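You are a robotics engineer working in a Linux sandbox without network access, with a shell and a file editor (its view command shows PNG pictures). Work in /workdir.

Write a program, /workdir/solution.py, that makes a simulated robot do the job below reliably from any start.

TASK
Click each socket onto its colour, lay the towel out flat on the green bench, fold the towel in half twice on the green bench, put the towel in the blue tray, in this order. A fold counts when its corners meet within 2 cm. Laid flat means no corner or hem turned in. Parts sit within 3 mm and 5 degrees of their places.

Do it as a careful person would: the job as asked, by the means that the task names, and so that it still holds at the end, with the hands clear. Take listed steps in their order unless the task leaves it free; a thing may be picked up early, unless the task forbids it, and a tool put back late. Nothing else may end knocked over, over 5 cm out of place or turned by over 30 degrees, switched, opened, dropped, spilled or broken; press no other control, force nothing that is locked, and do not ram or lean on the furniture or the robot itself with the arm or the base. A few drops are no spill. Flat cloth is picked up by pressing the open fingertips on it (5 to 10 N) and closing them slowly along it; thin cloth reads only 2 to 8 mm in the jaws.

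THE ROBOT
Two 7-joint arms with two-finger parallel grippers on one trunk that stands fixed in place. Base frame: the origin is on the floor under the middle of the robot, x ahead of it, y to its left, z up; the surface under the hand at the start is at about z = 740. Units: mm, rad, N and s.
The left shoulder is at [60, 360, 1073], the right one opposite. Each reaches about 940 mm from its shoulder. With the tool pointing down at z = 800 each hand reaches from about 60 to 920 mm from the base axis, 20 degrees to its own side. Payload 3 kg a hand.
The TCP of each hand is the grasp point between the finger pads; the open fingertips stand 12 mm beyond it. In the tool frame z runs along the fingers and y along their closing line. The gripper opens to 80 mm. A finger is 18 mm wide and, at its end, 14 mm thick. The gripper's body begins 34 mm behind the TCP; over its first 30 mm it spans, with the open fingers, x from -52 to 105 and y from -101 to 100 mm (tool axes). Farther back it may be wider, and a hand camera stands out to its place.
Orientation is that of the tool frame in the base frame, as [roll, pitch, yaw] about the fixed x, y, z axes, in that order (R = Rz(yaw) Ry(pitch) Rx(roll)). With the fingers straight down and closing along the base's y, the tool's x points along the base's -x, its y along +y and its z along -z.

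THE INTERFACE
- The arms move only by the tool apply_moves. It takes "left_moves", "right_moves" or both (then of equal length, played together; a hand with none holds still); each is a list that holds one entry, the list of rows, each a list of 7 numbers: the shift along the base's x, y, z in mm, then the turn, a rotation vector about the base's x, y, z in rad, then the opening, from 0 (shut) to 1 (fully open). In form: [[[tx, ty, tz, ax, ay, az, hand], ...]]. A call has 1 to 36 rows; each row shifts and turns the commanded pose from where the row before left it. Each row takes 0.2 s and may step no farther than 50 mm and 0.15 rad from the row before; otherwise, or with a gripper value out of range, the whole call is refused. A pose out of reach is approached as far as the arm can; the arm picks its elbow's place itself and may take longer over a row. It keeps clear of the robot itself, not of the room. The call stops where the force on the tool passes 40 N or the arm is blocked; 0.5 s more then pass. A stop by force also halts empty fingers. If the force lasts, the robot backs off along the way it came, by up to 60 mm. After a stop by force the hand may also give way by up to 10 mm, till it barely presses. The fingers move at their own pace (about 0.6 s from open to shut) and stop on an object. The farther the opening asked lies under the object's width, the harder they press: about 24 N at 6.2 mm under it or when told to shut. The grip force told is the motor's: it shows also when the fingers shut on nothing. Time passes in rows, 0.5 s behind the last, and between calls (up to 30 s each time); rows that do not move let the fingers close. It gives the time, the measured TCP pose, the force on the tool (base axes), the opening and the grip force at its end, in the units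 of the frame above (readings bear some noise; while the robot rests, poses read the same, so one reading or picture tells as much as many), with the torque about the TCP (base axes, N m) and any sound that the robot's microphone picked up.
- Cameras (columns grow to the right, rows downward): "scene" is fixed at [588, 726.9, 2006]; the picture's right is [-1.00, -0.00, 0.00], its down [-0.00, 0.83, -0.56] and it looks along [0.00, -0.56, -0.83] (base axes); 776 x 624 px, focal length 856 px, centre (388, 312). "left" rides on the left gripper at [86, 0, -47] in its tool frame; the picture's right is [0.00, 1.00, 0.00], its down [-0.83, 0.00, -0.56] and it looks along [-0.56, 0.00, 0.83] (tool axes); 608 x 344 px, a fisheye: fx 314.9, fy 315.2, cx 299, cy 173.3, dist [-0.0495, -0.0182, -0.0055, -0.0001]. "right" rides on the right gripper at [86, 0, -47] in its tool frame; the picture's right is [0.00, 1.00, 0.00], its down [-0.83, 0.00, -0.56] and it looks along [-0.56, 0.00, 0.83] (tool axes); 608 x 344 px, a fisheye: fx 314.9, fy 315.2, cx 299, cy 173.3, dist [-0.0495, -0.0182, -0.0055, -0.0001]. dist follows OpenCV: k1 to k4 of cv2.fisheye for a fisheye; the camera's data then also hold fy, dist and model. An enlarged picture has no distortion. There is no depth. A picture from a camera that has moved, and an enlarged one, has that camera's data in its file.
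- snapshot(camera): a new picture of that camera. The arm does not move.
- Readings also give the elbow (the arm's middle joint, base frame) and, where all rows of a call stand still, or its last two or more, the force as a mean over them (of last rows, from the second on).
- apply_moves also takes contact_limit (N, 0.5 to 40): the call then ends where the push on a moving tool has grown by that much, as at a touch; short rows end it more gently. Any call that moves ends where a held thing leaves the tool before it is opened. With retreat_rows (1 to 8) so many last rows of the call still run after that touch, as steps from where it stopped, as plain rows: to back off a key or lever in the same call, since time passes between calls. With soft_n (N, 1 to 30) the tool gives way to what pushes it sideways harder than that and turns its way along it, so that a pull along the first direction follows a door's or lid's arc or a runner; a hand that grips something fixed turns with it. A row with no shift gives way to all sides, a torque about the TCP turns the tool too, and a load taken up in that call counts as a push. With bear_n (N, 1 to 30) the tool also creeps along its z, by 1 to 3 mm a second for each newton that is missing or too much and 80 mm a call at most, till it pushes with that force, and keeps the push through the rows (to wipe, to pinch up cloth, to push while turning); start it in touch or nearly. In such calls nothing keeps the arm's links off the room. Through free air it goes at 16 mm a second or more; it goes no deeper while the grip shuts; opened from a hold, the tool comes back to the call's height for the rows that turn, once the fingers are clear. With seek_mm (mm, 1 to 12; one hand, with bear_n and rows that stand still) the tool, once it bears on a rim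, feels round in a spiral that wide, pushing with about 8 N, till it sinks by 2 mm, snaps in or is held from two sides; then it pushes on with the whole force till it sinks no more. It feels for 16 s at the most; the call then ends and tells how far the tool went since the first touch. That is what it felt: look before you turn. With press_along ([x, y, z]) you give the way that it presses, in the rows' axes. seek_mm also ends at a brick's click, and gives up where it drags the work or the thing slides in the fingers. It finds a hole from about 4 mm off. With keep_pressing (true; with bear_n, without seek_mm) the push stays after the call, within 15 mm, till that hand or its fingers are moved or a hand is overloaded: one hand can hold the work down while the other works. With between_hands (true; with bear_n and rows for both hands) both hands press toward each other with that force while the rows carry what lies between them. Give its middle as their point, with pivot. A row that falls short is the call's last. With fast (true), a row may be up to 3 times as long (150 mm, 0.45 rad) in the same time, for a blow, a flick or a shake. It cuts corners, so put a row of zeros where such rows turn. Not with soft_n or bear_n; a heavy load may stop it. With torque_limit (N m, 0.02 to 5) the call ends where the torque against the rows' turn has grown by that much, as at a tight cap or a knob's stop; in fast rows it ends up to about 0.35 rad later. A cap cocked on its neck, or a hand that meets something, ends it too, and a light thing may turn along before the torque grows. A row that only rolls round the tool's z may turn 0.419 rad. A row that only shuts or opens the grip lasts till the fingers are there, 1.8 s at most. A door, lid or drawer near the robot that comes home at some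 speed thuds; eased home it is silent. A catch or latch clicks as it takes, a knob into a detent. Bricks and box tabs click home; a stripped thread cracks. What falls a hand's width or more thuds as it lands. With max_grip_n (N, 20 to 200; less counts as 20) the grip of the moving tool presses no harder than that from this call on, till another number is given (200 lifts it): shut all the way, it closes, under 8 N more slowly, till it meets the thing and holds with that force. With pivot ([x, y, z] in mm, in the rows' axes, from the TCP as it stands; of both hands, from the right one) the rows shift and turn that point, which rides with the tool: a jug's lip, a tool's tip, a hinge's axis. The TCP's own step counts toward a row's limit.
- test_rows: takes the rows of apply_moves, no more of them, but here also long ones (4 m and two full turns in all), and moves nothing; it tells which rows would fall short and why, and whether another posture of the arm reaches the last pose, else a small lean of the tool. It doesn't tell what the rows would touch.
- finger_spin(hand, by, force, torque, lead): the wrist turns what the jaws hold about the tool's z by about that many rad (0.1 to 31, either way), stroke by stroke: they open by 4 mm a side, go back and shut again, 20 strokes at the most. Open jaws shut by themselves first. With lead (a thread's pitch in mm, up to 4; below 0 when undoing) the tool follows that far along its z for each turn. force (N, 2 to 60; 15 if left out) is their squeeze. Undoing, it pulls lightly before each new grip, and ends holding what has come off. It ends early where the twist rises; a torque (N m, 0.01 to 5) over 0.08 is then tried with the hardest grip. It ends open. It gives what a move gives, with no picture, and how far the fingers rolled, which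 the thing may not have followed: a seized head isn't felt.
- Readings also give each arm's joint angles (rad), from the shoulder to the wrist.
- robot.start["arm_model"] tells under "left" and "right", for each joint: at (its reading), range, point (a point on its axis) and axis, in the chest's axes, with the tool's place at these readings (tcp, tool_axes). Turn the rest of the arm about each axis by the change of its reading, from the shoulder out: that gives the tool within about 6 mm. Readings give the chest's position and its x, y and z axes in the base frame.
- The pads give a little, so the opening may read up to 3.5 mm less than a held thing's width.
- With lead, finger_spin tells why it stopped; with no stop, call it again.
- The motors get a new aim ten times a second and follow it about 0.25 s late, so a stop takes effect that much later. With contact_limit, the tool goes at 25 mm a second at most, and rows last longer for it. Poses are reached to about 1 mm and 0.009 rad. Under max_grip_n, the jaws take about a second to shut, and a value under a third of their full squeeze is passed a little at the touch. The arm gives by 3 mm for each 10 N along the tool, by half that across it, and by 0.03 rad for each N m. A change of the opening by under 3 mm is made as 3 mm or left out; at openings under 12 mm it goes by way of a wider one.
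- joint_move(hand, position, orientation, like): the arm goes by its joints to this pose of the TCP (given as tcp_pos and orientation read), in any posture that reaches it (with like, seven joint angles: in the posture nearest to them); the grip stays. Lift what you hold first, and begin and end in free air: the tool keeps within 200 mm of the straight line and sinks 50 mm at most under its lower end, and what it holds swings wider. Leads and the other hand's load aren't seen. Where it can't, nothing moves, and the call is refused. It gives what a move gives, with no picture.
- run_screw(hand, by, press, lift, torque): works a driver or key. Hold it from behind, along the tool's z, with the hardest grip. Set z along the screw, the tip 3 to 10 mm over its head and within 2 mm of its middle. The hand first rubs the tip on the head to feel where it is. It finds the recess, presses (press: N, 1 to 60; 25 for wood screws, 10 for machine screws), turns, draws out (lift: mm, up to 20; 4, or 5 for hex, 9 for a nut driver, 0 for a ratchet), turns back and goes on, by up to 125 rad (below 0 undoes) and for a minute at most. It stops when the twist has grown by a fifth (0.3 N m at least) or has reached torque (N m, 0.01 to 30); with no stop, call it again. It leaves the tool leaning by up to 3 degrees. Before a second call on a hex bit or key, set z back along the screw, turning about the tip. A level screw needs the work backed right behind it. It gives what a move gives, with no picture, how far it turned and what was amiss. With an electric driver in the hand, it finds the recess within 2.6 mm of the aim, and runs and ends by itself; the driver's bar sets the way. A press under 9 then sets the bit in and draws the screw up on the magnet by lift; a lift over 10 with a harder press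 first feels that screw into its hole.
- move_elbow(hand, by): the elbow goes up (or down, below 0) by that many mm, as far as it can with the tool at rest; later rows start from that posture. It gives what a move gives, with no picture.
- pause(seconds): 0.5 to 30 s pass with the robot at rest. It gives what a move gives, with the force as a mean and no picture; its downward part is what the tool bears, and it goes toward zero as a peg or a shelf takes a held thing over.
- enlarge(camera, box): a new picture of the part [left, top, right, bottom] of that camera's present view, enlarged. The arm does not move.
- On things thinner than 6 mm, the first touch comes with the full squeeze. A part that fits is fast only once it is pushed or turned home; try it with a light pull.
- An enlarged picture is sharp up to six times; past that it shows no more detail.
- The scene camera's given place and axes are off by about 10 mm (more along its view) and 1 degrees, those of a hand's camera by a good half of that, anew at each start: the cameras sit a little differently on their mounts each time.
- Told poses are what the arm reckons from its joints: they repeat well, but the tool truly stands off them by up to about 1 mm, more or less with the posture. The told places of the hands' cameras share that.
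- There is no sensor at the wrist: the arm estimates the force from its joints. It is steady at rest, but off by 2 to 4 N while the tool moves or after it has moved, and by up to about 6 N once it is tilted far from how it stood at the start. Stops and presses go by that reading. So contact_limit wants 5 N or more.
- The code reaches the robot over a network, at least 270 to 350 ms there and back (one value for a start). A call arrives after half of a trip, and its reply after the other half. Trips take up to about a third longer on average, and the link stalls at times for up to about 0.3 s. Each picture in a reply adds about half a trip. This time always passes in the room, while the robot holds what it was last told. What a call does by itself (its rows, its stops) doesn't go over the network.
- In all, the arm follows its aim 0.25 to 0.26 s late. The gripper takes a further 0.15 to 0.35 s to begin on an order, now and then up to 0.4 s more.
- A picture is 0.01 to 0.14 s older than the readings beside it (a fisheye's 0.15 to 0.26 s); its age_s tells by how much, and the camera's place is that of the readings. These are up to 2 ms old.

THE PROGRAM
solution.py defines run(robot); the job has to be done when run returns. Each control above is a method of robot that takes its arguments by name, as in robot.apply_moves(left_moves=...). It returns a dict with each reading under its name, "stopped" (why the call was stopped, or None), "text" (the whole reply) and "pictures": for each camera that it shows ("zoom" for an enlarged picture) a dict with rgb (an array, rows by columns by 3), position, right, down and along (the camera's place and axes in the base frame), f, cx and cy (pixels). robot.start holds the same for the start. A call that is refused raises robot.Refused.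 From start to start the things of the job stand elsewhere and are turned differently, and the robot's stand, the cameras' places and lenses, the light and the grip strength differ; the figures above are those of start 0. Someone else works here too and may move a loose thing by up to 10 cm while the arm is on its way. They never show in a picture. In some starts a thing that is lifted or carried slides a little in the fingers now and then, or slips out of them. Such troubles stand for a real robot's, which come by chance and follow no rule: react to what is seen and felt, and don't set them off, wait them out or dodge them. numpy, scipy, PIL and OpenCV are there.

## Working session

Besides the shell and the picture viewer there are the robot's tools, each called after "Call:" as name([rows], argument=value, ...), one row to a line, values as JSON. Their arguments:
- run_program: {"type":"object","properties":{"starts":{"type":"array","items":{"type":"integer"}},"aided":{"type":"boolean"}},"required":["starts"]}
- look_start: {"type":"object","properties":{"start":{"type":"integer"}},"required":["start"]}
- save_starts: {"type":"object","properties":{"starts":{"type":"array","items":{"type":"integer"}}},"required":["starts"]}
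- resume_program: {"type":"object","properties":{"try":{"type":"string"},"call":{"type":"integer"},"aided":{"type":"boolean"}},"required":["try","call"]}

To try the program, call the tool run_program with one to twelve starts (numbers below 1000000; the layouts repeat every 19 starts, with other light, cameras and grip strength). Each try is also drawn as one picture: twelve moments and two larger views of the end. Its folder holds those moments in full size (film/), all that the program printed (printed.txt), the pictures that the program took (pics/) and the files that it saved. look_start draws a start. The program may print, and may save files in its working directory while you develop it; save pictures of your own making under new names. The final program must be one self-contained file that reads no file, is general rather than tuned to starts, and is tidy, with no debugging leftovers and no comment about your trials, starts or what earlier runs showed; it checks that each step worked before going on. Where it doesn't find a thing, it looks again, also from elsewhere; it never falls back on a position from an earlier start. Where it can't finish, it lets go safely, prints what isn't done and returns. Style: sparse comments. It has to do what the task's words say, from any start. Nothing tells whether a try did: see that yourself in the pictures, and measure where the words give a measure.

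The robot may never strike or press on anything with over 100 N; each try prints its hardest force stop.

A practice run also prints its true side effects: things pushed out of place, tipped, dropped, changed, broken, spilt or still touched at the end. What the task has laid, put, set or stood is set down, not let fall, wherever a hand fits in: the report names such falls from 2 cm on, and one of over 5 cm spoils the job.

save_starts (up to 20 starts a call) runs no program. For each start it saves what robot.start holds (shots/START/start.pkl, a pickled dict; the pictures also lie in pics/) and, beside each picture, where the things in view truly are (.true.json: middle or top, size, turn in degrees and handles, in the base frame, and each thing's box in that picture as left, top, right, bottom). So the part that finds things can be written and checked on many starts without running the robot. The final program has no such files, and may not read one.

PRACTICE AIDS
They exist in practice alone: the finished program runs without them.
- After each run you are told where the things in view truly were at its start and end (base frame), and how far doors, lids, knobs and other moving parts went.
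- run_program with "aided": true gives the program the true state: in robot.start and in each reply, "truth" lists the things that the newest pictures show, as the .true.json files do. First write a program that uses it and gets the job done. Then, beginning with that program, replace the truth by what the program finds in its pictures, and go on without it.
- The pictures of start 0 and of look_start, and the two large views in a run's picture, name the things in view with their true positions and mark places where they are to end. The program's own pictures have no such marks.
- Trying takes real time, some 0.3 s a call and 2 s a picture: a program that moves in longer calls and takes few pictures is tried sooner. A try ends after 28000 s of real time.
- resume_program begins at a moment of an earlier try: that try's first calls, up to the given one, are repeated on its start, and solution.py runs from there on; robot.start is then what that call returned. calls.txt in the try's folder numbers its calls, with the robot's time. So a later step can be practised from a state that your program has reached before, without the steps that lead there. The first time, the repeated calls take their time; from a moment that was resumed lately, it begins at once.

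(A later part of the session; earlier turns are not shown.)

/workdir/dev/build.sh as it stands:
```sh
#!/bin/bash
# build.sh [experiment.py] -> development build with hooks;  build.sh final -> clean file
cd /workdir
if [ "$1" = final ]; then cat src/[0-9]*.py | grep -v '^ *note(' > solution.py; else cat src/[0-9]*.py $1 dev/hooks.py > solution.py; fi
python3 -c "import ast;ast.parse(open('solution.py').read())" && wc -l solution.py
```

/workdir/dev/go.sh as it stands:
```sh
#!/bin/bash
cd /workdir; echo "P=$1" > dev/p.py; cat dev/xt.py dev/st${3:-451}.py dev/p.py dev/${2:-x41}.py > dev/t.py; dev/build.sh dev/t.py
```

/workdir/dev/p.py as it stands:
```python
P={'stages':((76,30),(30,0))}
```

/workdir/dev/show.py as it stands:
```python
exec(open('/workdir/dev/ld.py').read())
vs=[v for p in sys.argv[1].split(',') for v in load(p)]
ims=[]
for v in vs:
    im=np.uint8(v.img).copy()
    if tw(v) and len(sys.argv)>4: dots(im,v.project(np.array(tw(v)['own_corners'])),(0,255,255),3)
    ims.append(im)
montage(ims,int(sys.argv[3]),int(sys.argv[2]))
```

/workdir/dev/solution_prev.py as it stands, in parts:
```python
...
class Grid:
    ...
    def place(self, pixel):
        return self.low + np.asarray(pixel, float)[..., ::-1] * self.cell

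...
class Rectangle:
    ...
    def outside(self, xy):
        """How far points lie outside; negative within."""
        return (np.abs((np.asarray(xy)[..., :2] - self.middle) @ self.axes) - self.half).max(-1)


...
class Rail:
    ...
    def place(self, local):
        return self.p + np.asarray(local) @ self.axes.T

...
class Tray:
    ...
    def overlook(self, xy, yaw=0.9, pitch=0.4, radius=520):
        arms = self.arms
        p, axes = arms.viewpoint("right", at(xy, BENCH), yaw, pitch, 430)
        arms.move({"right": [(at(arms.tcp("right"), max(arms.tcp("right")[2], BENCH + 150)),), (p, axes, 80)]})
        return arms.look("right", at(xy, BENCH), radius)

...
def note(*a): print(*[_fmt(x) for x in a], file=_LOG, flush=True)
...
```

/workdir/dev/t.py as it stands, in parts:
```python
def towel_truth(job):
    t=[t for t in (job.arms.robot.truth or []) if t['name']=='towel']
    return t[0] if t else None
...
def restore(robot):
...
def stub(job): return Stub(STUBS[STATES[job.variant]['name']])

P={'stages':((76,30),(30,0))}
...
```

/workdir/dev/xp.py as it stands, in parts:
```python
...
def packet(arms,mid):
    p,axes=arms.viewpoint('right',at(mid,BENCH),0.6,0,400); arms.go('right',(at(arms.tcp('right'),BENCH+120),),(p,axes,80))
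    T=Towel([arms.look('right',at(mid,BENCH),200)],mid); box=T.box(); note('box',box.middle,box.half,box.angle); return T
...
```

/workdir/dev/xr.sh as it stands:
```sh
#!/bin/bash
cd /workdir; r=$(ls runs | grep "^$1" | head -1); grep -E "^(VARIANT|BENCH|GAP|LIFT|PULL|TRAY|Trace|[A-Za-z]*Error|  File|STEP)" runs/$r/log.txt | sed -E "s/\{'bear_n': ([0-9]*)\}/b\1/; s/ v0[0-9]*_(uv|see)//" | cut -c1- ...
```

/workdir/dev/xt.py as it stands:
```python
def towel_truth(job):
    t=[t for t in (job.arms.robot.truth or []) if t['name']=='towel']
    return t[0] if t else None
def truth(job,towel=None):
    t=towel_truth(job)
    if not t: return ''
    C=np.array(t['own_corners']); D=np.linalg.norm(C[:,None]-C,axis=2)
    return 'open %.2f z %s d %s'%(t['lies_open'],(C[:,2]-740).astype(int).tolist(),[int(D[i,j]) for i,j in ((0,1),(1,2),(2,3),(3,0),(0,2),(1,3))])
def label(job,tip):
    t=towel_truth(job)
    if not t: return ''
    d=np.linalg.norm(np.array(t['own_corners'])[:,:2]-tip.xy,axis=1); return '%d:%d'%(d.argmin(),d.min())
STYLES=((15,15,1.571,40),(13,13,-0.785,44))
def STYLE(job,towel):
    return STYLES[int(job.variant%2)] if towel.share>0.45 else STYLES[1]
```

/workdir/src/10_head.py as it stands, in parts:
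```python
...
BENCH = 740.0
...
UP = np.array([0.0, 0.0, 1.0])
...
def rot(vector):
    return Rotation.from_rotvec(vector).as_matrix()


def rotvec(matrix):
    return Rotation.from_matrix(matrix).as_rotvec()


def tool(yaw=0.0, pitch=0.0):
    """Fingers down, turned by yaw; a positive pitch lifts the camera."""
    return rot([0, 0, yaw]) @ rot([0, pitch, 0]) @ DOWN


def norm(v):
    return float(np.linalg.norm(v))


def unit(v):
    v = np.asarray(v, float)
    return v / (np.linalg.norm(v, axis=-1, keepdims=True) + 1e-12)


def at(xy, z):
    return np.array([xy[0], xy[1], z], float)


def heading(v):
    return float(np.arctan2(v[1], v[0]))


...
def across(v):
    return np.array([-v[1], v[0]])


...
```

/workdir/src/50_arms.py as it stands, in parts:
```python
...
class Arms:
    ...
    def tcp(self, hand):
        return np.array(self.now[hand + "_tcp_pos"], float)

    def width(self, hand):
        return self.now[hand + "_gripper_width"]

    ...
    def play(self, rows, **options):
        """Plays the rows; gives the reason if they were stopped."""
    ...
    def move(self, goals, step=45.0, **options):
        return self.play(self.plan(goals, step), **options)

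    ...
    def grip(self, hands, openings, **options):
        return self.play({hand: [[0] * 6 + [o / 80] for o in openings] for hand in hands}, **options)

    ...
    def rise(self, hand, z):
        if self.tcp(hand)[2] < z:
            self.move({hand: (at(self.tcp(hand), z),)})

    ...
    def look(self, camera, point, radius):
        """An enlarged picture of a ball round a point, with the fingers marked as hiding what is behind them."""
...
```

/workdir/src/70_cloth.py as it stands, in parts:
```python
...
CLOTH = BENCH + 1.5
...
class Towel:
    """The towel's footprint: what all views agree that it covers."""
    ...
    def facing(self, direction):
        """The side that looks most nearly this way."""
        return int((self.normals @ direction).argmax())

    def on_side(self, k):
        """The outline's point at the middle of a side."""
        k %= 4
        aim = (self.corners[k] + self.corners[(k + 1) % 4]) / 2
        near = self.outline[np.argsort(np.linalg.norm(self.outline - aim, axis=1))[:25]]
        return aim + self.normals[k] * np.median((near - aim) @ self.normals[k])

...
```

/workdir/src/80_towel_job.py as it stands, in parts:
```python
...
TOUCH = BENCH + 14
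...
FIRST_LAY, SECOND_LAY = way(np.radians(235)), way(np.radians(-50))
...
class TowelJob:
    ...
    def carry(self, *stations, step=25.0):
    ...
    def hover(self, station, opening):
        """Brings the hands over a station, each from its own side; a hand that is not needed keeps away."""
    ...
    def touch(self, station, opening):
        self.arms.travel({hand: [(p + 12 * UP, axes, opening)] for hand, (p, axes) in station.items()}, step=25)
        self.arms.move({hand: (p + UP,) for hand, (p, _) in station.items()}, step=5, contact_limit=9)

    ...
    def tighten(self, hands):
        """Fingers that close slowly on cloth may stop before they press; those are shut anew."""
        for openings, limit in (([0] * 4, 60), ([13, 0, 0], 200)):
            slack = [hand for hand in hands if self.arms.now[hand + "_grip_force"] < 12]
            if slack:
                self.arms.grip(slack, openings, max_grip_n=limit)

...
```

Call:
resume_program(try="078_start451", call=280, aided=true)

```text
start 451: the program ran to its end; ended at 552 s after 22 calls; force stops 0; side effects: towel tray was pushed out of place; picture: runs/090_start451/film.png
truly, at the start (base frame, mm): socket rail middle [480.0, 125.0, 763.0], turned -90.0 degrees; banded socket middle [557.0, 181.0, 768.0], turned -86.0 degrees; banded socket middle [536.0, 243.0, 768.0], turned 33.0 degrees; banded socket middle [326.0, 215.0, 768.0], turned 79.0 degrees; banded socket middle [420.0, 231.0, 768.0], turned 112.0 degrees; banded socket middle [619.0, 203.0, 768.0], turned -90.0 degrees; banded socket middle [483.0, 207.0, 768.0], turned -166.0 degrees; banded socket middle [622.0, 254.0, 768.0], turned -24.0 degrees; banded socket middle [375.0, 197.0, 768.0],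 turned -107.0 degrees; towel middle [420.0, -139.0, 760.0], its own corners [[458.0, -167.0, 741.0], [490.0, -46.0, 741.0], [372.0, -78.0, 751.0], [394.0, -301.0, 741.0]], 31% lying open; green bench top [670.0, -160.0, 740.0], turned -90.0 degrees; towel tray top [475.0, -482.0, 744.0], turned -86.0 degrees; socket board middle [479.0, 183.0, 746.0], turned -90.0 degrees; blue tray middle [475.0, -482.0, 755.0], turned -86.0 degrees
truly, at the end (base frame, mm): socket rail middle [481.0, 125.0, 763.0], turned -90.0 degrees; banded socket middle [338.0, 124.0, 782.0], turned -34.0 degrees; banded socket middle [374.0, 125.0, 782.0], turned 51.0 degrees; banded socket middle [411.0, 125.0, 782.0], turned 96.0 degrees; banded socket middle [449.0, 125.0, 782.0], turned 128.0 degrees; banded socket middle [489.0, 125.0, 782.0], turned -73.0 degrees; banded socket middle [531.0, 125.0, 782.0], turned -149.0 degrees; banded socket middle [575.0, 126.0, 782.0], turned -8.0 degrees; banded socket middle [622.0, 126.0, 782.0], turned -90.0 degrees; towel middle [484.0, -136.0, 744.0], its own corners [[510.0, -16.0, 742.0], [510.0, -12.0, 744.0], [510.0, -9.0, 746.0], [520.0, -25.0, 741.0]], 26% lying open; green bench top [670.0, -160.0, 740.0], turned -90.0 degrees; towel tray top [558.0, -551.0, 744.0], turned -90.0 degrees; blue tray middle [558.0, -551.0, 755.0], turned -90.0 degrees; socket board middle [480.0, 183.0, 746.0], turned -90.0 degrees
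```

```bash
cd /workdir; sed -i 's/|bear_n" runs/" runs/' dev/xr.sh; dev/xr.sh 090
```

```text
VARIANT {'stages': ((76, 30), (30, 0))}
STEP flat L4-L3 u 1.7 v 2.4  L1-L2 u 0.3 v 1.4 inner 370 z (3 1 1 14) (51.80 51.80)
STEP pinch L4-L3 u 0.3 v 2.2  L1-L2 u 0.3 v 1.4 inner 368 z (3 1 1 14) (51.80 5.60)
STEP tent L4-L3 u 0.6 v 0.8  L1-L2 u 0.3 v 1.4 inner 346 z (3 1 1 14) (51.80 5.60)
STEP gap 30 L4-L3 u -0.6 v 2.8  L1-L2 u -1.7 v 2.4 inner 331 z (2 1 1 14) (29.70 5.60)
STEP gap 0 L4-L3 u -1.4 v 3.4  L1-L2 u -1.1 v 1.6 inner 300 z (2 1 1 14) (5.00 5.60)
STEP hang u (-23 -10 5 29) v (7 1 0 -7) z (-48 -56 -55 -47) max 53
STEP laid u (6 5 1 -12) v (3 0 -3 0) z (6 4 2 1) max 18
BENCH u (7 4 1 -12) v (2 0 -2 0) z (6 4 2 1) max 19
```

```bash
cd /workdir; for r in runs/089_*; do grep -A12 "## tow" $r/log.txt | grep -E "contact_limit|bear_n|^spine|max_grip" | sed -E "s/\| stops.*//; s/^ +#[0-9]+ t=[0-9]+ [0-9]+ //; s/\{'contact_limit': 9\}/T/; s/\{'bear_n': 9\}/B/; s/\{'max_grip_n': ([0-9]+)\}/G\1/" | tr '\n' ' ' | sed "s/^/${r:14} /" | cut -c1-420; echo; done; cat dev/sc.py
```

```text
457 T (r [472.2,-282.3,755.3] (0 0 -1) 79.60 0)    B (r [453.5,-251.9,754.5] (1 -5 9) 19.00 22)    spine 19.00 


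460 T (r [571.7,-102.4,754.7] (-1 -2 2) 79.60 0)   B (r [553.5,-71.8,759.6] (0 -2 10) 9.70 21)   spine 9.70 

461 T (r [573.5,-195.7,755.3] (-1 -1 1) 77.00 0)   B (r [554.1,-166.0,755.1] (2 -2 8) 6.80 8)   G60 (r [554.1,-166.0,755.1] (2 -2 8) 6.80 7)   G200 (r [554.2,-166.2,755.6] (1 0 1) 4.70 36)   spine 4.70 T (r [562.0,-195.1,755.0] (0 0 2) 79.90 0)   B (r [546.0,-165.0,755.2] (2 -2 10) 7.00 26)   spine 7.00 

465 T (r [524.1,-173.4,754.8] (0 0 0) 80.00 0)   B (r [507.8,-142.6,754.1] (2 -1 10) 16.60 37)   spine 16.60 


468 T (r [573.0,-75.9,754.8] (-1 2 1) 77.00 0)   B (r [555.0,-45.1,755.1] (1 -2 8) 7.50 16)   spine 7.50 

469 T (r [573.3,-79.9,755.0] (2 1 -1) 80.10 0)    B (r [554.7,-48.4,755.3] (1 -1 9) 7.30 18)    spine 7.30 

471 T (r [522.0,-169.8,755.6] (1 -1 3) 77.10 0)   B (r [502.9,-140.2,755.3] (1 0 9) 7.80 25)   spine 7.80 

472 T (r [470.9,-142.0,755.1] (0 -2 2) 79.80 0)    B (r [454.6,-111.8,754.8] (2 -5 8) 17.70 27)    spine 17.70 

473 T (r [515.3,-88.5,755.6] (2 1 2) 79.80 0)   B (r [498.4,-58.2,755.8] (3 -2 9) 12.20 32)   spine 12.20 

474 T (r [471.6,-220.9,756.1] (-1 0 0) 80.00 0)   B (r [455.1,-191.1,754.9] (-1 -2 8) 8.30 22)   spine 8.30 

exec(open('/workdir/dev/ld.py').read())
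import re
def one(run,n): return load(f'{run}/v{n:03d}_*')[0]
for d in sorted(glob.glob('/workdir/runs/'+sys.argv[1])):
    run=os.path.basename(d); L=open(d+'/log.txt').read().split('\n'); last=0
    for i,l in enumerate(L):
        m=re.search(r' v(\d+)_views',l)
        if m: last=int(m.group(1))
        if l.startswith('## tow') and len(L)>i+8:
            P=towel_of([one(run,n) for n in range(last-3,last+1)]); k=P.facing(SECOND_LAY); out=P.normals[k]; o=P.on_side(k); Q=np.c_[(P.outline-o)@out,(P.outline-o)@across(out)]; Q=Q[Q[:,0]>-30]
            prof=[Q[np.abs(Q[:,1]-a)<6,0].max() for a in (-80,-65,-55,-46,-37,-20,0,40)]
            z=[re.search(r',(7\d\d\.\d)\]',x).group(1) for x in L[i+4:i+6]]
            print(run[9:],np.round(prof).astype(int),z,L[i+6],re.findall(r'\) (\S+) (\d+)\)',L[i+7]+L[i+8]), L[i+7][60:150])
```

```bash
cd /workdir; for s in 460 465 472 471 473 474; do grep -A3 "## tow" runs/089_start$s/log.txt | grep -oE "v[0-9]+_genexpr" | tail -1 | sed "s/^/089_start$s\//;s/$/*/"; done | tr '\n' ',' > /tmp/a; for s in 460 465 472 471 473 474; do grep -B3 "IN TRAY" runs/089_start$s/log.txt | grep -oE "v[0-9]+_overlook" | head -1 | sed "s/^/089_start$s\//;s/$/*/"; done | tr '\n' ',' >> /tmp/a; python3 dev/show.py "$(sed 's/,$//' /tmp/a)" 300 6
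```

```text
(no output)
```

View /workdir/dev/v.png

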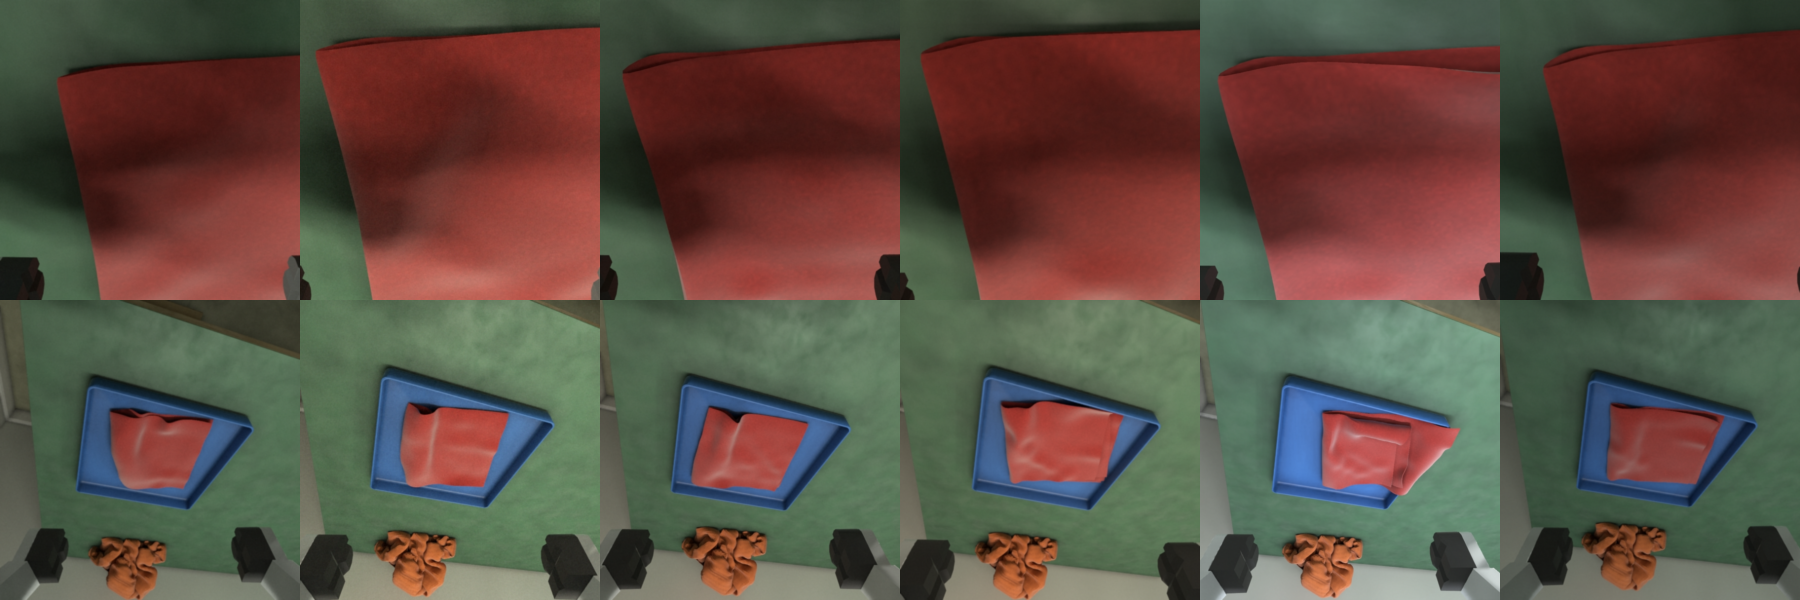

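```bash
cd /workdir; cat > dev/x44.py <<'EOF'
HARD_CAP=2000
ORDER=[2,1,0,3]
def C4(job): return np.array(towel_truth(job)['own_corners'])[ORDER]
def see(job,tag,out,look=True,org=[None]):
    if look: job.arms.look('right',job.arms.tcp('right')-10*UP,70)
    C=C4(job); D=np.linalg.norm(C[:,None]-C,axis=2); Q=C[:,:2]-C[:,:2].mean(0)
    org[0]=C[2,:2] if org[0] is None else org[0]
    p,ax=job.arms.pose('right')
    note(tag,'slid %.0f'%((C[2,:2]-org[0])@-out),'u',(Q@-out).round().astype(int).tolist(),'v',(Q@across(out)).round().astype(int).tolist(),'z',(C[:,2]-740).astype(int).tolist(),'max %d'%D.max(),'w',job.arms.width('right'),'z %.1f tilt %.3f M %.2f'%(p[2],-ax[:2,2]@out,np.array(job.arms.now['right_moment'][:2])@across(out)))
def run(robot):
    arms,job=restore(robot); packet=stub(job); k=packet.facing(SECOND_LAY); out=packet.normals[k]; place=job.tray.place; g=P.get
    job.holding=lambda *a:['right']
    note('VARIANT',P); W=80; aside=g('aside',-46); err=g('err',0)
    pin=at(packet.on_side(k)-(W-g('beyond',5))*out+aside*across(out),BENCH+2.6)
    def pose(gap):
        t=min(g('tilt',0.04)*(W/max(gap,1))**g('ramp',0),g('top',0.12))+err; R=rot(at(t*across(out),0))
        return pin+R@at(max(gap,6)/2*out,12), R@tool(heading(out)+np.pi/2)
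    station={'right':pose(W)}
    job.hover(station,W); job.touch(station,W); see(job,'STEP touch',out,False)
    if g('pre'): arms.grip(['right'],[W]*4,bear_n=g('N',9)); see(job,'STEP pre',out,False)
    gaps=np.r_[[W]*3,np.arange(W-4,8,-4),[0]*4]; poses=[pose(x) for x in np.r_[W,W,gaps[:-1]]]
    arms.play({'right':[[*(b[0]-a[0]),*rotvec(b[1]@a[1].T),x/80] for a,b,x in zip(poses,poses[1:],gaps)]},bear_n=g('N',9))
    job.tighten(station); see(job,'GAP 0',out)
    if not g('tow'): return
    into=min(np.r_[place.axes.T,-place.axes.T],key=lambda axis:axis[1]); p=arms.tcp('right'); tail=p[:2]-90*out; stations=[]
    for q in [p+at(40*out,7)]+[at(place.middle+a*into+0.9*aside*across(into),TOUCH+h) for a,h in g('path',((-250,25),(-175,66),(-80,66),(10,42),(40,14)))]:
        for r in np.linspace(p,q,int(norm(q-p)/20)+2)[1:]:
            tail=r[:2]+90*unit(tail-r[:2]); d=unit(r[:2]-tail); stations.append({'right':(r,tool(heading(d)+np.pi/2))})
        p=q
    job.carry(*stations); see(job,'STEP in',d,False)
    arms.grip(['right'],[g('open',30)]); p=arms.tcp('right')
    arms.move({'right':[(p+at(a*d,h),) for a,h in g('rel',((40,0),))]},step=10); arms.rise('right',BENCH+120); see(job,'TRAY',d,False)
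    pk=Towel([job.tray.overlook(place.middle,yaw,-0.2,240) for yaw in (0.3,2.4)],place.middle,z=CLOTH+5,reach=180); note('TRAY',pk.lengths,pk.gaps,pk.astray,place.outside(pk.outline).max()); see(job,'TRAY',d)
EOF
dev/go.sh "{'err':-0.012}" x44 451
```

```text
2194 solution.py
```

Call:
resume_program(try="078_start451", call=302, aided=true)

```text
start 451: the program ran to its end; ended at 573 s after 8 calls; force stops 0; side effects: towel tray was pushed out of place; shop towel is still touched; picture: runs/091_start451/film.png
truly, at the start (base frame, mm): socket rail middle [480.0, 125.0, 763.0], turned -90.0 degrees; banded socket middle [557.0, 181.0, 768.0], turned -86.0 degrees; banded socket middle [536.0, 243.0, 768.0], turned 33.0 degrees; banded socket middle [326.0, 215.0, 768.0], turned 79.0 degrees; banded socket middle [420.0, 231.0, 768.0], turned 112.0 degrees; banded socket middle [619.0, 203.0, 768.0], turned -90.0 degrees; banded socket middle [483.0, 207.0, 768.0], turned -166.0 degrees; banded socket middle [622.0, 254.0, 768.0], turned -24.0 degrees; banded socket middle [375.0, 197.0, 768.0], turned -107.0 degrees; towel middle [420.0, -139.0, 760.0], its own corners [[458.0, -167.0, 741.0], [490.0, -46.0, 741.0], [372.0, -78.0, 751.0], [394.0, -301.0, 741.0]], 31% lying open; green bench top [670.0, -160.0, 740.0], turned -90.0 degrees; towel tray top [475.0, -482.0, 744.0], turned -86.0 degrees; socket board middle [479.0, 183.0, 746.0], turned -90.0 degrees; blue tray middle [475.0, -482.0, 755.0], turned -86.0 degrees
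truly, at the end (base frame, mm): socket rail middle [481.0, 125.0, 763.0], turned -90.0 degrees; banded socket middle [338.0, 124.0, 782.0], turned -34.0 degrees; banded socket middle [374.0, 125.0, 782.0], turned 51.0 degrees; banded socket middle [411.0, 125.0, 782.0], turned 96.0 degrees; banded socket middle [449.0, 125.0, 782.0], turned 128.0 degrees; banded socket middle [489.0, 125.0, 782.0], turned -73.0 degrees; banded socket middle [531.0, 125.0, 782.0], turned -149.0 degrees; banded socket middle [575.0, 126.0, 782.0], turned -8.0 degrees; banded socket middle [622.0, 126.0, 782.0], turned -90.0 degrees; towel middle [473.0, -130.0, 749.0], its own corners [[498.0, -17.0, 742.0], [496.0, -14.0, 744.0], [503.0, -14.0, 745.0], [512.0, -24.0, 741.0]], 19% lying open; green bench top [670.0, -160.0, 740.0], turned -90.0 degrees; socket board middle [480.0, 183.0, 746.0], turned -90.0 degrees; blue tray middle [558.0, -551.0, 755.0], turned -90.0 degrees
```

```bash
cd /workdir; dev/xr.sh 091
```

```text
VARIANT {'err': -0.012}
STEP touch slid 0 u (2 6 3 -12) v (3 -3 -3 4) z (5 4 2 1) max 19 w 79.50 z 755.3 tilt 0.028 M -0.33
GAP 0 slid 4 u (2 6 3 -11) v (2 -3 -3 4) z (5 4 2 1) max 19 w 9.20 z 755.1 tilt 0.030 M -0.16
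```

```bash
cd /workdir; dev/go.sh "{'beyond':0}" x44 451
```

```text
2194 solution.py
```

Call:
resume_program(try="078_start451", call=302, aided=true)

```text
start 451: the program ran to its end; ended at 573 s after 8 calls; force stops 0; side effects: towel tray was pushed out of place; shop towel is still touched; picture: runs/092_start451/film.png
truly, at the start (base frame, mm): socket rail middle [480.0, 125.0, 763.0], turned -90.0 degrees; banded socket middle [557.0, 181.0, 768.0], turned -86.0 degrees; banded socket middle [536.0, 243.0, 768.0], turned 33.0 degrees; banded socket middle [326.0, 215.0, 768.0], turned 79.0 degrees; banded socket middle [420.0, 231.0, 768.0], turned 112.0 degrees; banded socket middle [619.0, 203.0, 768.0], turned -90.0 degrees; banded socket middle [483.0, 207.0, 768.0], turned -166.0 degrees; banded socket middle [622.0, 254.0, 768.0], turned -24.0 degrees; banded socket middle [375.0, 197.0, 768.0], turned -107.0 degrees; towel middle [420.0, -139.0, 760.0], its own corners [[458.0, -167.0, 741.0], [490.0, -46.0, 741.0], [372.0, -78.0, 751.0], [394.0, -301.0, 741.0]], 31% lying open; green bench top [670.0, -160.0, 740.0], turned -90.0 degrees; towel tray top [475.0, -482.0, 744.0], turned -86.0 degrees; socket board middle [479.0, 183.0, 746.0], turned -90.0 degrees; blue tray middle [475.0, -482.0, 755.0], turned -86.0 degrees
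truly, at the end (base frame, mm): socket rail middle [481.0, 125.0, 763.0], turned -90.0 degrees; banded socket middle [338.0, 124.0, 782.0], turned -34.0 degrees; banded socket middle [374.0, 125.0, 782.0], turned 51.0 degrees; banded socket middle [411.0, 125.0, 782.0], turned 96.0 degrees; banded socket middle [449.0, 125.0, 782.0], turned 128.0 degrees; banded socket middle [489.0, 125.0, 782.0], turned -73.0 degrees; banded socket middle [531.0, 125.0, 782.0], turned -149.0 degrees; banded socket middle [575.0, 126.0, 782.0], turned -8.0 degrees; banded socket middle [622.0, 126.0, 782.0], turned -90.0 degrees; towel middle [467.0, -113.0, 746.0], its own corners [[504.0, 1.0, 742.0], [503.0, 5.0, 744.0], [510.0, 4.0, 745.0], [517.0, -8.0, 741.0]], 22% lying open; green bench top [670.0, -160.0, 740.0], turned -90.0 degrees; socket board middle [480.0, 183.0, 746.0], turned -90.0 degrees; blue tray middle [558.0, -551.0, 755.0], turned -90.0 degrees
```

```bash
cd /workdir; dev/go.sh "{'err':-0.03,'beyond':9}" x44 451
```

```text
2194 solution.py
```

Call:
resume_program(try="078_start451", call=302, aided=true)

```text
start 451: the program ran to its end; ended at 581 s after 10 calls; force stops 0; side effects: towel tray was pushed out of place; shop towel is still touched; picture: runs/093_start451/film.png
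truly, at the start (base frame, mm): socket rail middle [480.0, 125.0, 763.0], turned -90.0 degrees; banded socket middle [557.0, 181.0, 768.0], turned -86.0 degrees; banded socket middle [536.0, 243.0, 768.0], turned 33.0 degrees; banded socket middle [326.0, 215.0, 768.0], turned 79.0 degrees; banded socket middle [420.0, 231.0, 768.0], turned 112.0 degrees; banded socket middle [619.0, 203.0, 768.0], turned -90.0 degrees; banded socket middle [483.0, 207.0, 768.0], turned -166.0 degrees; banded socket middle [622.0, 254.0, 768.0], turned -24.0 degrees; banded socket middle [375.0, 197.0, 768.0], turned -107.0 degrees; towel middle [420.0, -139.0, 760.0], its own corners [[458.0, -167.0, 741.0], [490.0, -46.0, 741.0], [372.0, -78.0, 751.0], [394.0, -301.0, 741.0]], 31% lying open; green bench top [670.0, -160.0, 740.0], turned -90.0 degrees; towel tray top [475.0, -482.0, 744.0], turned -86.0 degrees; socket board middle [479.0, 183.0, 746.0], turned -90.0 degrees; blue tray middle [475.0, -482.0, 755.0], turned -86.0 degrees
truly, at the end (base frame, mm): socket rail middle [481.0, 125.0, 763.0], turned -90.0 degrees; banded socket middle [338.0, 124.0, 782.0], turned -34.0 degrees; banded socket middle [374.0, 125.0, 782.0], turned 51.0 degrees; banded socket middle [411.0, 125.0, 782.0], turned 96.0 degrees; banded socket middle [449.0, 125.0, 782.0], turned 128.0 degrees; banded socket middle [489.0, 125.0, 782.0], turned -73.0 degrees; banded socket middle [531.0, 125.0, 782.0], turned -149.0 degrees; banded socket middle [575.0, 126.0, 782.0], turned -8.0 degrees; banded socket middle [622.0, 126.0, 782.0], turned -90.0 degrees; towel middle [476.0, -132.0, 747.0], its own corners [[502.0, -17.0, 742.0], [500.0, -14.0, 744.0], [506.0, -14.0, 745.0], [516.0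, -25.0, 741.0]], 21% lying open; green bench top [670.0, -160.0, 740.0], turned -90.0 degrees; socket board middle [480.0, 183.0, 746.0], turned -90.0 degrees; blue tray middle [558.0, -551.0, 755.0], turned -90.0 degrees
```

```bash
cd /workdir; dev/go.sh "{'err':0.025,'beyond':9}" x44 451
```

```text
2194 solution.py
```

Call:
resume_program(try="078_start451", call=302, aided=true)

```text
start 451: the program ran to its end; ended at 573 s after 8 calls; force stops 0; side effects: towel tray was pushed out of place; shop towel is still touched; picture: runs/094_start451/film.png
truly, at the start (base frame, mm): socket rail middle [480.0, 125.0, 763.0], turned -90.0 degrees; banded socket middle [557.0, 181.0, 768.0], turned -86.0 degrees; banded socket middle [536.0, 243.0, 768.0], turned 33.0 degrees; banded socket middle [326.0, 215.0, 768.0], turned 79.0 degrees; banded socket middle [420.0, 231.0, 768.0], turned 112.0 degrees; banded socket middle [619.0, 203.0, 768.0], turned -90.0 degrees; banded socket middle [483.0, 207.0, 768.0], turned -166.0 degrees; banded socket middle [622.0, 254.0, 768.0], turned -24.0 degrees; banded socket middle [375.0, 197.0, 768.0], turned -107.0 degrees; towel middle [420.0, -139.0, 760.0], its own corners [[458.0, -167.0, 741.0], [490.0, -46.0, 741.0], [372.0, -78.0, 751.0], [394.0, -301.0, 741.0]], 31% lying open; green bench top [670.0, -160.0, 740.0], turned -90.0 degrees; towel tray top [475.0, -482.0, 744.0], turned -86.0 degrees; socket board middle [479.0, 183.0, 746.0], turned -90.0 degrees; blue tray middle [475.0, -482.0, 755.0], turned -86.0 degrees
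truly, at the end (base frame, mm): socket rail middle [481.0, 125.0, 763.0], turned -90.0 degrees; banded socket middle [338.0, 124.0, 782.0], turned -34.0 degrees; banded socket middle [374.0, 125.0, 782.0], turned 51.0 degrees; banded socket middle [411.0, 125.0, 782.0], turned 96.0 degrees; banded socket middle [449.0, 125.0, 782.0], turned 128.0 degrees; banded socket middle [489.0, 125.0, 782.0], turned -73.0 degrees; banded socket middle [531.0, 125.0, 782.0], turned -149.0 degrees; banded socket middle [575.0, 126.0, 782.0], turned -8.0 degrees; banded socket middle [622.0, 126.0, 782.0], turned -90.0 degrees; towel middle [474.0, -132.0, 748.0], its own corners [[501.0, -17.0, 742.0], [499.0, -14.0, 744.0], [506.0, -14.0, 745.0], [515.0, -26.0, 741.0]], 21% lying open; green bench top [670.0, -160.0, 740.0], turned -90.0 degrees; socket board middle [480.0, 183.0, 746.0], turned -90.0 degrees; blue tray middle [558.0, -551.0, 755.0], turned -90.0 degrees
```

```bash
cd /workdir; for n in 092 093 094; do dev/xr.sh $n; done; python3 dev/show.py '09[1-4]*/v*_see*' 400 4
```

```text
VARIANT {'beyond': 0}
STEP touch slid 0 u (2 6 3 -12) v (3 -3 -3 4) z (5 4 2 1) max 19 w 79.50 z 757.9 tilt 0.033 M -0.33
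GAP 0 slid 15 u (2 7 3 -12) v (3 -2 -3 2) z (5 4 2 1) max 19 w 8.90 z 756.2 tilt 0.035 M -0.12
VARIANT {'err': -0.03, 'beyond': 9}
STEP touch slid 0 u (3 6 3 -12) v (3 -3 -3 4) z (5 4 2 1) max 19 w 79.50 z 755.4 tilt 0.012 M -0.10
GAP 0 slid 1 u (3 6 3 -12) v (2 -3 -3 4) z (5 4 2 1) max 19 w 7.30 z 755.9 tilt 0.013 M -0.17
VARIANT {'err': 0.025, 'beyond': 9}
STEP touch slid 0 u (3 6 3 -12) v (3 -3 -3 4) z (5 4 2 1) max 19 w 79.50 z 755.7 tilt 0.063 M -0.21
GAP 0 slid 2 u (3 7 3 -12) v (3 -3 -3 3) z (5 4 2 1) max 20 w 6.60 z 754.9 tilt 0.067 M -0.14
```

View /workdir/dev/v.png

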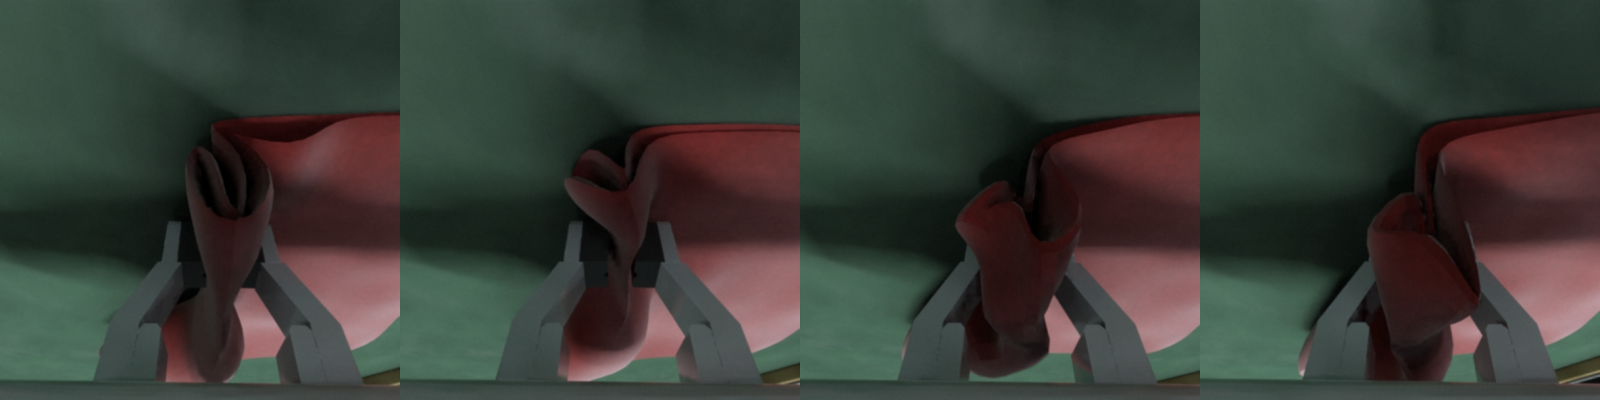

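```bash
cd /workdir; dev/go.sh "{'beyond':1,'tow':1,'rel':((0,1),)}" x44 451
```

```text
2194 solution.py
```

Call:
resume_program(try="078_start451", call=302, aided=true)

```text
start 451: the program ran to its end; ended at 591 s after 17 calls; force stops 0; side effects: towel tray was pushed out of place; picture: runs/095_start451/film.png
truly, at the start (base frame, mm): socket rail middle [480.0, 125.0, 763.0], turned -90.0 degrees; banded socket middle [557.0, 181.0, 768.0], turned -86.0 degrees; banded socket middle [536.0, 243.0, 768.0], turned 33.0 degrees; banded socket middle [326.0, 215.0, 768.0], turned 79.0 degrees; banded socket middle [420.0, 231.0, 768.0], turned 112.0 degrees; banded socket middle [619.0, 203.0, 768.0], turned -90.0 degrees; banded socket middle [483.0, 207.0, 768.0], turned -166.0 degrees; banded socket middle [622.0, 254.0, 768.0], turned -24.0 degrees; banded socket middle [375.0, 197.0, 768.0], turned -107.0 degrees; towel middle [420.0, -139.0, 760.0], its own corners [[458.0, -167.0, 741.0], [490.0, -46.0, 741.0], [372.0, -78.0, 751.0], [394.0, -301.0, 741.0]], 31% lying open; green bench top [670.0, -160.0, 740.0], turned -90.0 degrees; towel tray top [475.0, -482.0, 744.0], turned -86.0 degrees; socket board middle [479.0, 183.0, 746.0], turned -90.0 degrees; blue tray middle [475.0, -482.0, 755.0], turned -86.0 degrees
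truly, at the end (base frame, mm): socket rail middle [481.0, 125.0, 763.0], turned -90.0 degrees; banded socket middle [338.0, 124.0, 782.0], turned -34.0 degrees; banded socket middle [374.0, 125.0, 782.0], turned 51.0 degrees; banded socket middle [411.0, 125.0, 782.0], turned 96.0 degrees; banded socket middle [449.0, 125.0, 782.0], turned 128.0 degrees; banded socket middle [489.0, 125.0, 782.0], turned -73.0 degrees; banded socket middle [531.0, 125.0, 782.0], turned -149.0 degrees; banded socket middle [575.0, 126.0, 782.0], turned -8.0 degrees; banded socket middle [622.0, 126.0, 782.0], turned -90.0 degrees; towel middle [555.0, -533.0, 752.0], its own corners [[637.0, -444.0, 746.0], [639.0, -443.0, 748.0], [642.0, -444.0, 749.0], [642.0, -450.0, 745.0]], 22% lying open; green bench top [670.0, -160.0, 740.0], turned -90.0 degrees; towel tray top [558.0, -551.0, 744.0], turned -90.0 degrees; blue tray middle [558.0, -551.0, 755.0], turned -90.0 degrees; orange t-shirt middle [966.0, -534.0, 786.0], its own corners (two of the hem, then the upper outer ends) [[868.0, -491.0, 742.0], [900.0, -510.0, 741.0], [870.0, -574.0, 770.0], [870.0, -559.0, 744.0]], the middle of its top edge [1025.0, -555.0, 819.0], 12% lying open
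```

```bash
cd /workdir; dev/go.sh "{'beyond':11,'tow':1,'pre':1,'path':((-250,25),(-175,66),(-80,66),(0,42),(30,14)),'rel':((45,0),)}" x44 451
```

```text
2194 solution.py
```

Call:
resume_program(try="078_start451", call=302, aided=true)

```text
start 451: the program ran to its end; ended at 595 s after 18 calls; force stops 0; side effects: towel tray was pushed out of place; picture: runs/096_start451/film.png
truly, at the start (base frame, mm): socket rail middle [480.0, 125.0, 763.0], turned -90.0 degrees; banded socket middle [557.0, 181.0, 768.0], turned -86.0 degrees; banded socket middle [536.0, 243.0, 768.0], turned 33.0 degrees; banded socket middle [326.0, 215.0, 768.0], turned 79.0 degrees; banded socket middle [420.0, 231.0, 768.0], turned 112.0 degrees; banded socket middle [619.0, 203.0, 768.0], turned -90.0 degrees; banded socket middle [483.0, 207.0, 768.0], turned -166.0 degrees; banded socket middle [622.0, 254.0, 768.0], turned -24.0 degrees; banded socket middle [375.0, 197.0, 768.0], turned -107.0 degrees; towel middle [420.0, -139.0, 760.0], its own corners [[458.0, -167.0, 741.0], [490.0, -46.0, 741.0], [372.0, -78.0, 751.0], [394.0, -301.0, 741.0]], 31% lying open; green bench top [670.0, -160.0, 740.0], turned -90.0 degrees; towel tray top [475.0, -482.0, 744.0], turned -86.0 degrees; socket board middle [479.0, 183.0, 746.0], turned -90.0 degrees; blue tray middle [475.0, -482.0, 755.0], turned -86.0 degrees
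truly, at the end (base frame, mm): socket rail middle [481.0, 125.0, 763.0], turned -90.0 degrees; banded socket middle [338.0, 124.0, 782.0], turned -34.0 degrees; banded socket middle [374.0, 125.0, 782.0], turned 51.0 degrees; banded socket middle [411.0, 125.0, 782.0], turned 96.0 degrees; banded socket middle [449.0, 125.0, 782.0], turned 128.0 degrees; banded socket middle [489.0, 125.0, 782.0], turned -73.0 degrees; banded socket middle [531.0, 125.0, 782.0], turned -149.0 degrees; banded socket middle [575.0, 126.0, 782.0], turned -8.0 degrees; banded socket middle [622.0, 126.0, 782.0], turned -90.0 degrees; towel middle [554.0, -574.0, 749.0], its own corners [[611.0, -464.0, 747.0], [611.0, -463.0, 748.0], [615.0, -467.0, 749.0], [618.0, -465.0, 746.0]], 25% lying open; green bench top [670.0, -160.0, 740.0], turned -90.0 degrees; towel tray top [558.0, -551.0, 744.0], turned -90.0 degrees; blue tray middle [558.0, -551.0, 755.0], turned -90.0 degrees; orange t-shirt middle [966.0, -534.0, 786.0], its own corners (two of the hem, then the upper outer ends) [[868.0, -491.0, 742.0], [900.0, -510.0, 741.0], [870.0, -574.0, 770.0], [870.0, -559.0, 744.0]], the middle of its top edge [1025.0, -555.0, 819.0], 12% lying open
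```

```bash
cd /workdir; for n in 095 096; do dev/xr.sh $n; done; python3 dev/show.py '095*/v00[1-3]*,096*/v00[1-3]*' 400 3
```

```text
VARIANT {'beyond': 1, 'tow': 1, 'rel': ((0, 1),)}
STEP touch slid 0 u (2 6 3 -12) v (3 -3 -3 4) z (5 4 2 1) max 19 w 79.50 z 757.5 tilt 0.040 M -0.27
GAP 0 slid 15 u (2 7 4 -12) v (3 -2 -3 2) z (5 4 2 1) max 19 w 8.20 z 755.6 tilt 0.047 M -0.14
STEP in slid -429 u (1 2 1 -5) v (2 0 -3 2) z (9 8 6 5) max 7 w 7.90 z 764.2 tilt -0.006 M -0.24
TRAY slid -428 u (1 2 1 -5) v (2 -1 -3 2) z (9 8 6 5) max 8 w 29.70 z 859.8 tilt 0.002 M -0.18
TRAY [192.4,168.3,165.3,144.4] [5.8,3.5,7.3,0.9] [0.9,2.1,11.8,4.3] -23.00
TRAY slid -428 u (1 2 1 -5) v (2 -1 -3 2) z (9 8 6 5) max 8 w 79.50 z 1010.2 tilt 0.132 M -0.30
VARIANT {'beyond': 11, 'tow': 1, 'pre': 1, 'path': ((-250, 25), (-175, 66), (-80, 66), (0, 42), (30, 14)), 'rel': ((45, 0),)}
STEP touch slid 0 u (3 6 3 -12) v (3 -3 -3 4) z (5 4 2 1) max 19 w 79.50 z 754.3 tilt 0.039 M -0.24
STEP pre slid 0 u (3 6 3 -12) v (3 -3 -3 4) z (5 4 2 1) max 19 w 79.50 z 754.0 tilt 0.035 M -0.40
GAP 0 slid 4 u (3 6 3 -12) v (3 -3 -3 4) z (5 4 2 1) max 19 w 17.50 z 754.7 tilt 0.046 M -0.18
STEP in slid -418 u (0 1 1 -1) v (0 -2 -2 4) z (9 8 7 6) max 7 w 6.90 z 765.3 tilt -0.002 M -0.21
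TRAY slid -447 u (-2 2 1 0) v (1 -3 -3 4) z (9 8 7 6) max 7 w 30.00 z 859.2 tilt -0.002 M -0.17
TRAY [194.0,162.5,178.2,192.7] [6.6,11.2,4.0,6.3] [0.6,4.4,1.9,2.2] -9.00
TRAY slid -447 u (-2 2 1 0) v (1 -3 -3 4) z (9 8 7 6) max 7 w 79.90 z 1011.9 tilt 0.143 M -0.09
```

View /workdir/dev/v.png

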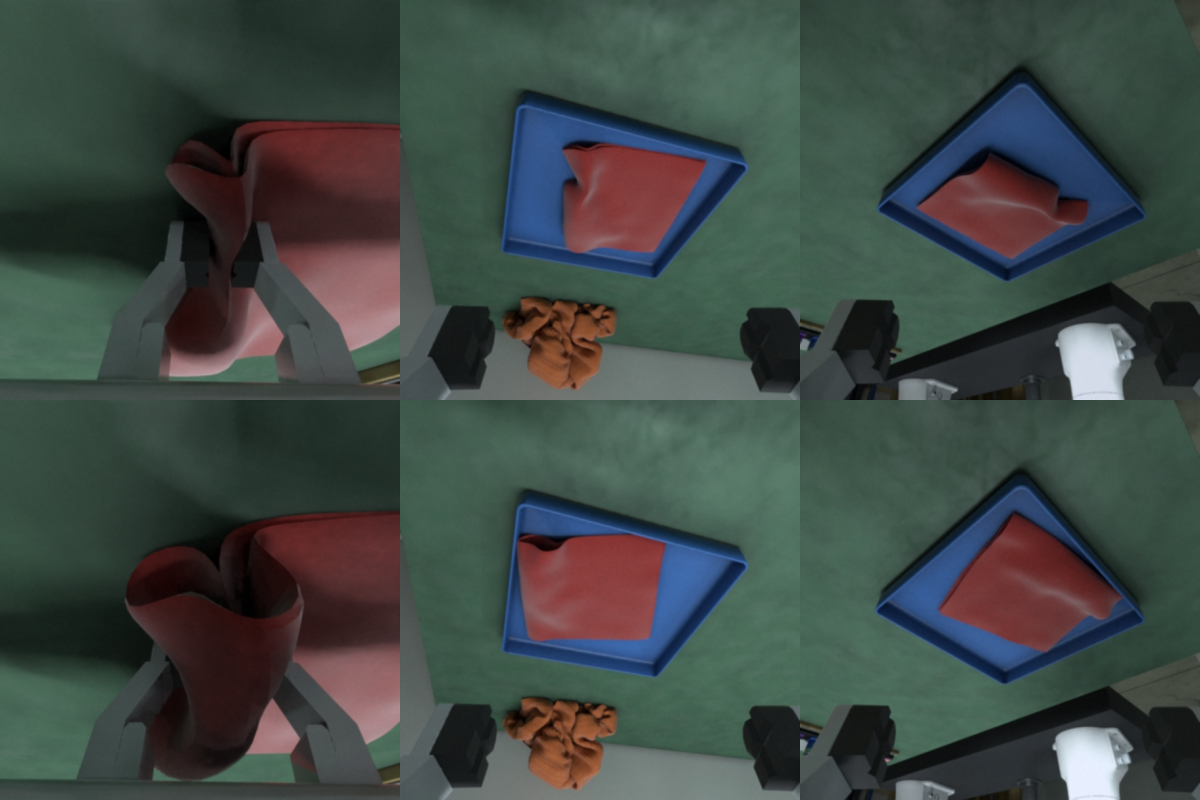

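```bash
cd /workdir; for s in 460 465 472 471 473 474; do echo == $s $(grep -A14 "## fold 1" runs/089_start$s/log.txt | grep pinched | tr '\n' ' '); grep -A4 "^spine" runs/089_start$s/log.txt | sed -E "s/\| stops.*//" | cut -c1-110; done; for s in 460 465 472 471 473 474; do grep -B22 "## tow" runs/089_start$s/log.txt | grep -oE "v[0-9]+_views_round" | tail -4 | tr '\n' ' '; echo; done
```

```text
== 460 pinched (3.20 2.50)
spine 9.70
  #342 t=659 26  (r [543.1,-481.7,762.1] (-3 -3 2) 7.60 14)  
  #343 t=665 1  (r [543.1,-481.7,762.1] (-3 -3 2) 30.20 0)  
  #344 t=667 3  (r [543.2,-482.1,860.6] (-2 -1 3) 30.20 0)  
  #345 t=669 6  (r [381.8,-505.8,1011.4] (0 -2 2) 79.90 0)  
== 465 pinched (2.30 2.50)
spine 16.60
  #394 t=763 26  (r [517.8,-555.2,766.0] (0 2 4) 5.20 39)  
  #395 t=765 1  (r [517.7,-555.9,766.5] (1 0 0) 30.20 0)  
  #396 t=766 3  (r [517.5,-554.8,856.5] (2 1 -2) 30.20 0)  
  #397 t=770 6  (r [356.9,-577.4,1012.0] (1 0 0) 79.80 0)  
== 472 pinched (2.00 2.60) pinched (3.20 2.60)
spine 17.70
  #518 t=1146 26  (r [517.6,-522.6,764.2] (1 -1 3) 8.40 28)   
  #519 t=1152 1  (r [517.5,-522.6,763.3] (2 -1 2) 30.40 0)   
  #520 t=1155 3  (r [517.8,-522.4,860.0] (-1 -2 -1) 30.40 0)   
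  #521 t=1157 6  (r [354.5,-545.5,1010.7] (1 0 -1) 80.00 0)   
== 471 pinched (2.30 2.60)
spine 7.80
  #549 t=1028 26  (r [517.7,-550.1,765.4] (1 5 3) 7.50 24)  
  #550 t=1029 1  (r [516.9,-549.6,764.8] (1 3 0) 30.40 0)  
  #551 t=1031 3  (r [517.0,-549.8,859.3] (2 0 0) 30.40 0)  
  #552 t=1033 6  (r [354.9,-573.4,1010.9] (2 1 0) 80.00 0)  
== 473 pinched (2.70 2.50) pinched (2.50 2.50)
spine 12.20
  #534 t=1163 26  (r [517.5,-468.6,764.4] (2 0 0) 11.20 29)  
  #535 t=1164 1  (r [517.4,-468.6,763.0] (2 0 0) 30.20 0)  
  #536 t=1166 3  (r [518.4,-468.7,860.1] (1 1 -1) 30.20 0)  
  #537 t=1169 6  (r [355.4,-494.0,1011.3] (2 0 -1) 79.70 0)  
== 474 pinched (2.60 2.60)
spine 8.30
  #353 t=654 27  (r [520.1,-604.1,764.7] (-2 0 -2) 7.70 20)  
  #354 t=656 1  (r [520.0,-604.5,764.4] (-1 -1 -3) 29.80 0)  
  #355 t=657 3  (r [520.0,-604.3,859.7] (0 2 -2) 29.80 0)  
  #356 t=660 6  (r [357.8,-628.6,1010.6] (1 2 -2) 80.00 0)  
v095_views_round v096_views_round v097_views_round v098_views_round 
v110_views_round v111_views_round v112_views_round v113_views_round 
v140_views_round v141_views_round v142_views_round v143_views_round 
v158_views_round v159_views_round v160_views_round v161_views_round 
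v135_views_round v136_views_round v137_views_round v138_views_round 
v098_views_round v099_views_round v100_views_round v101_views_round 
```

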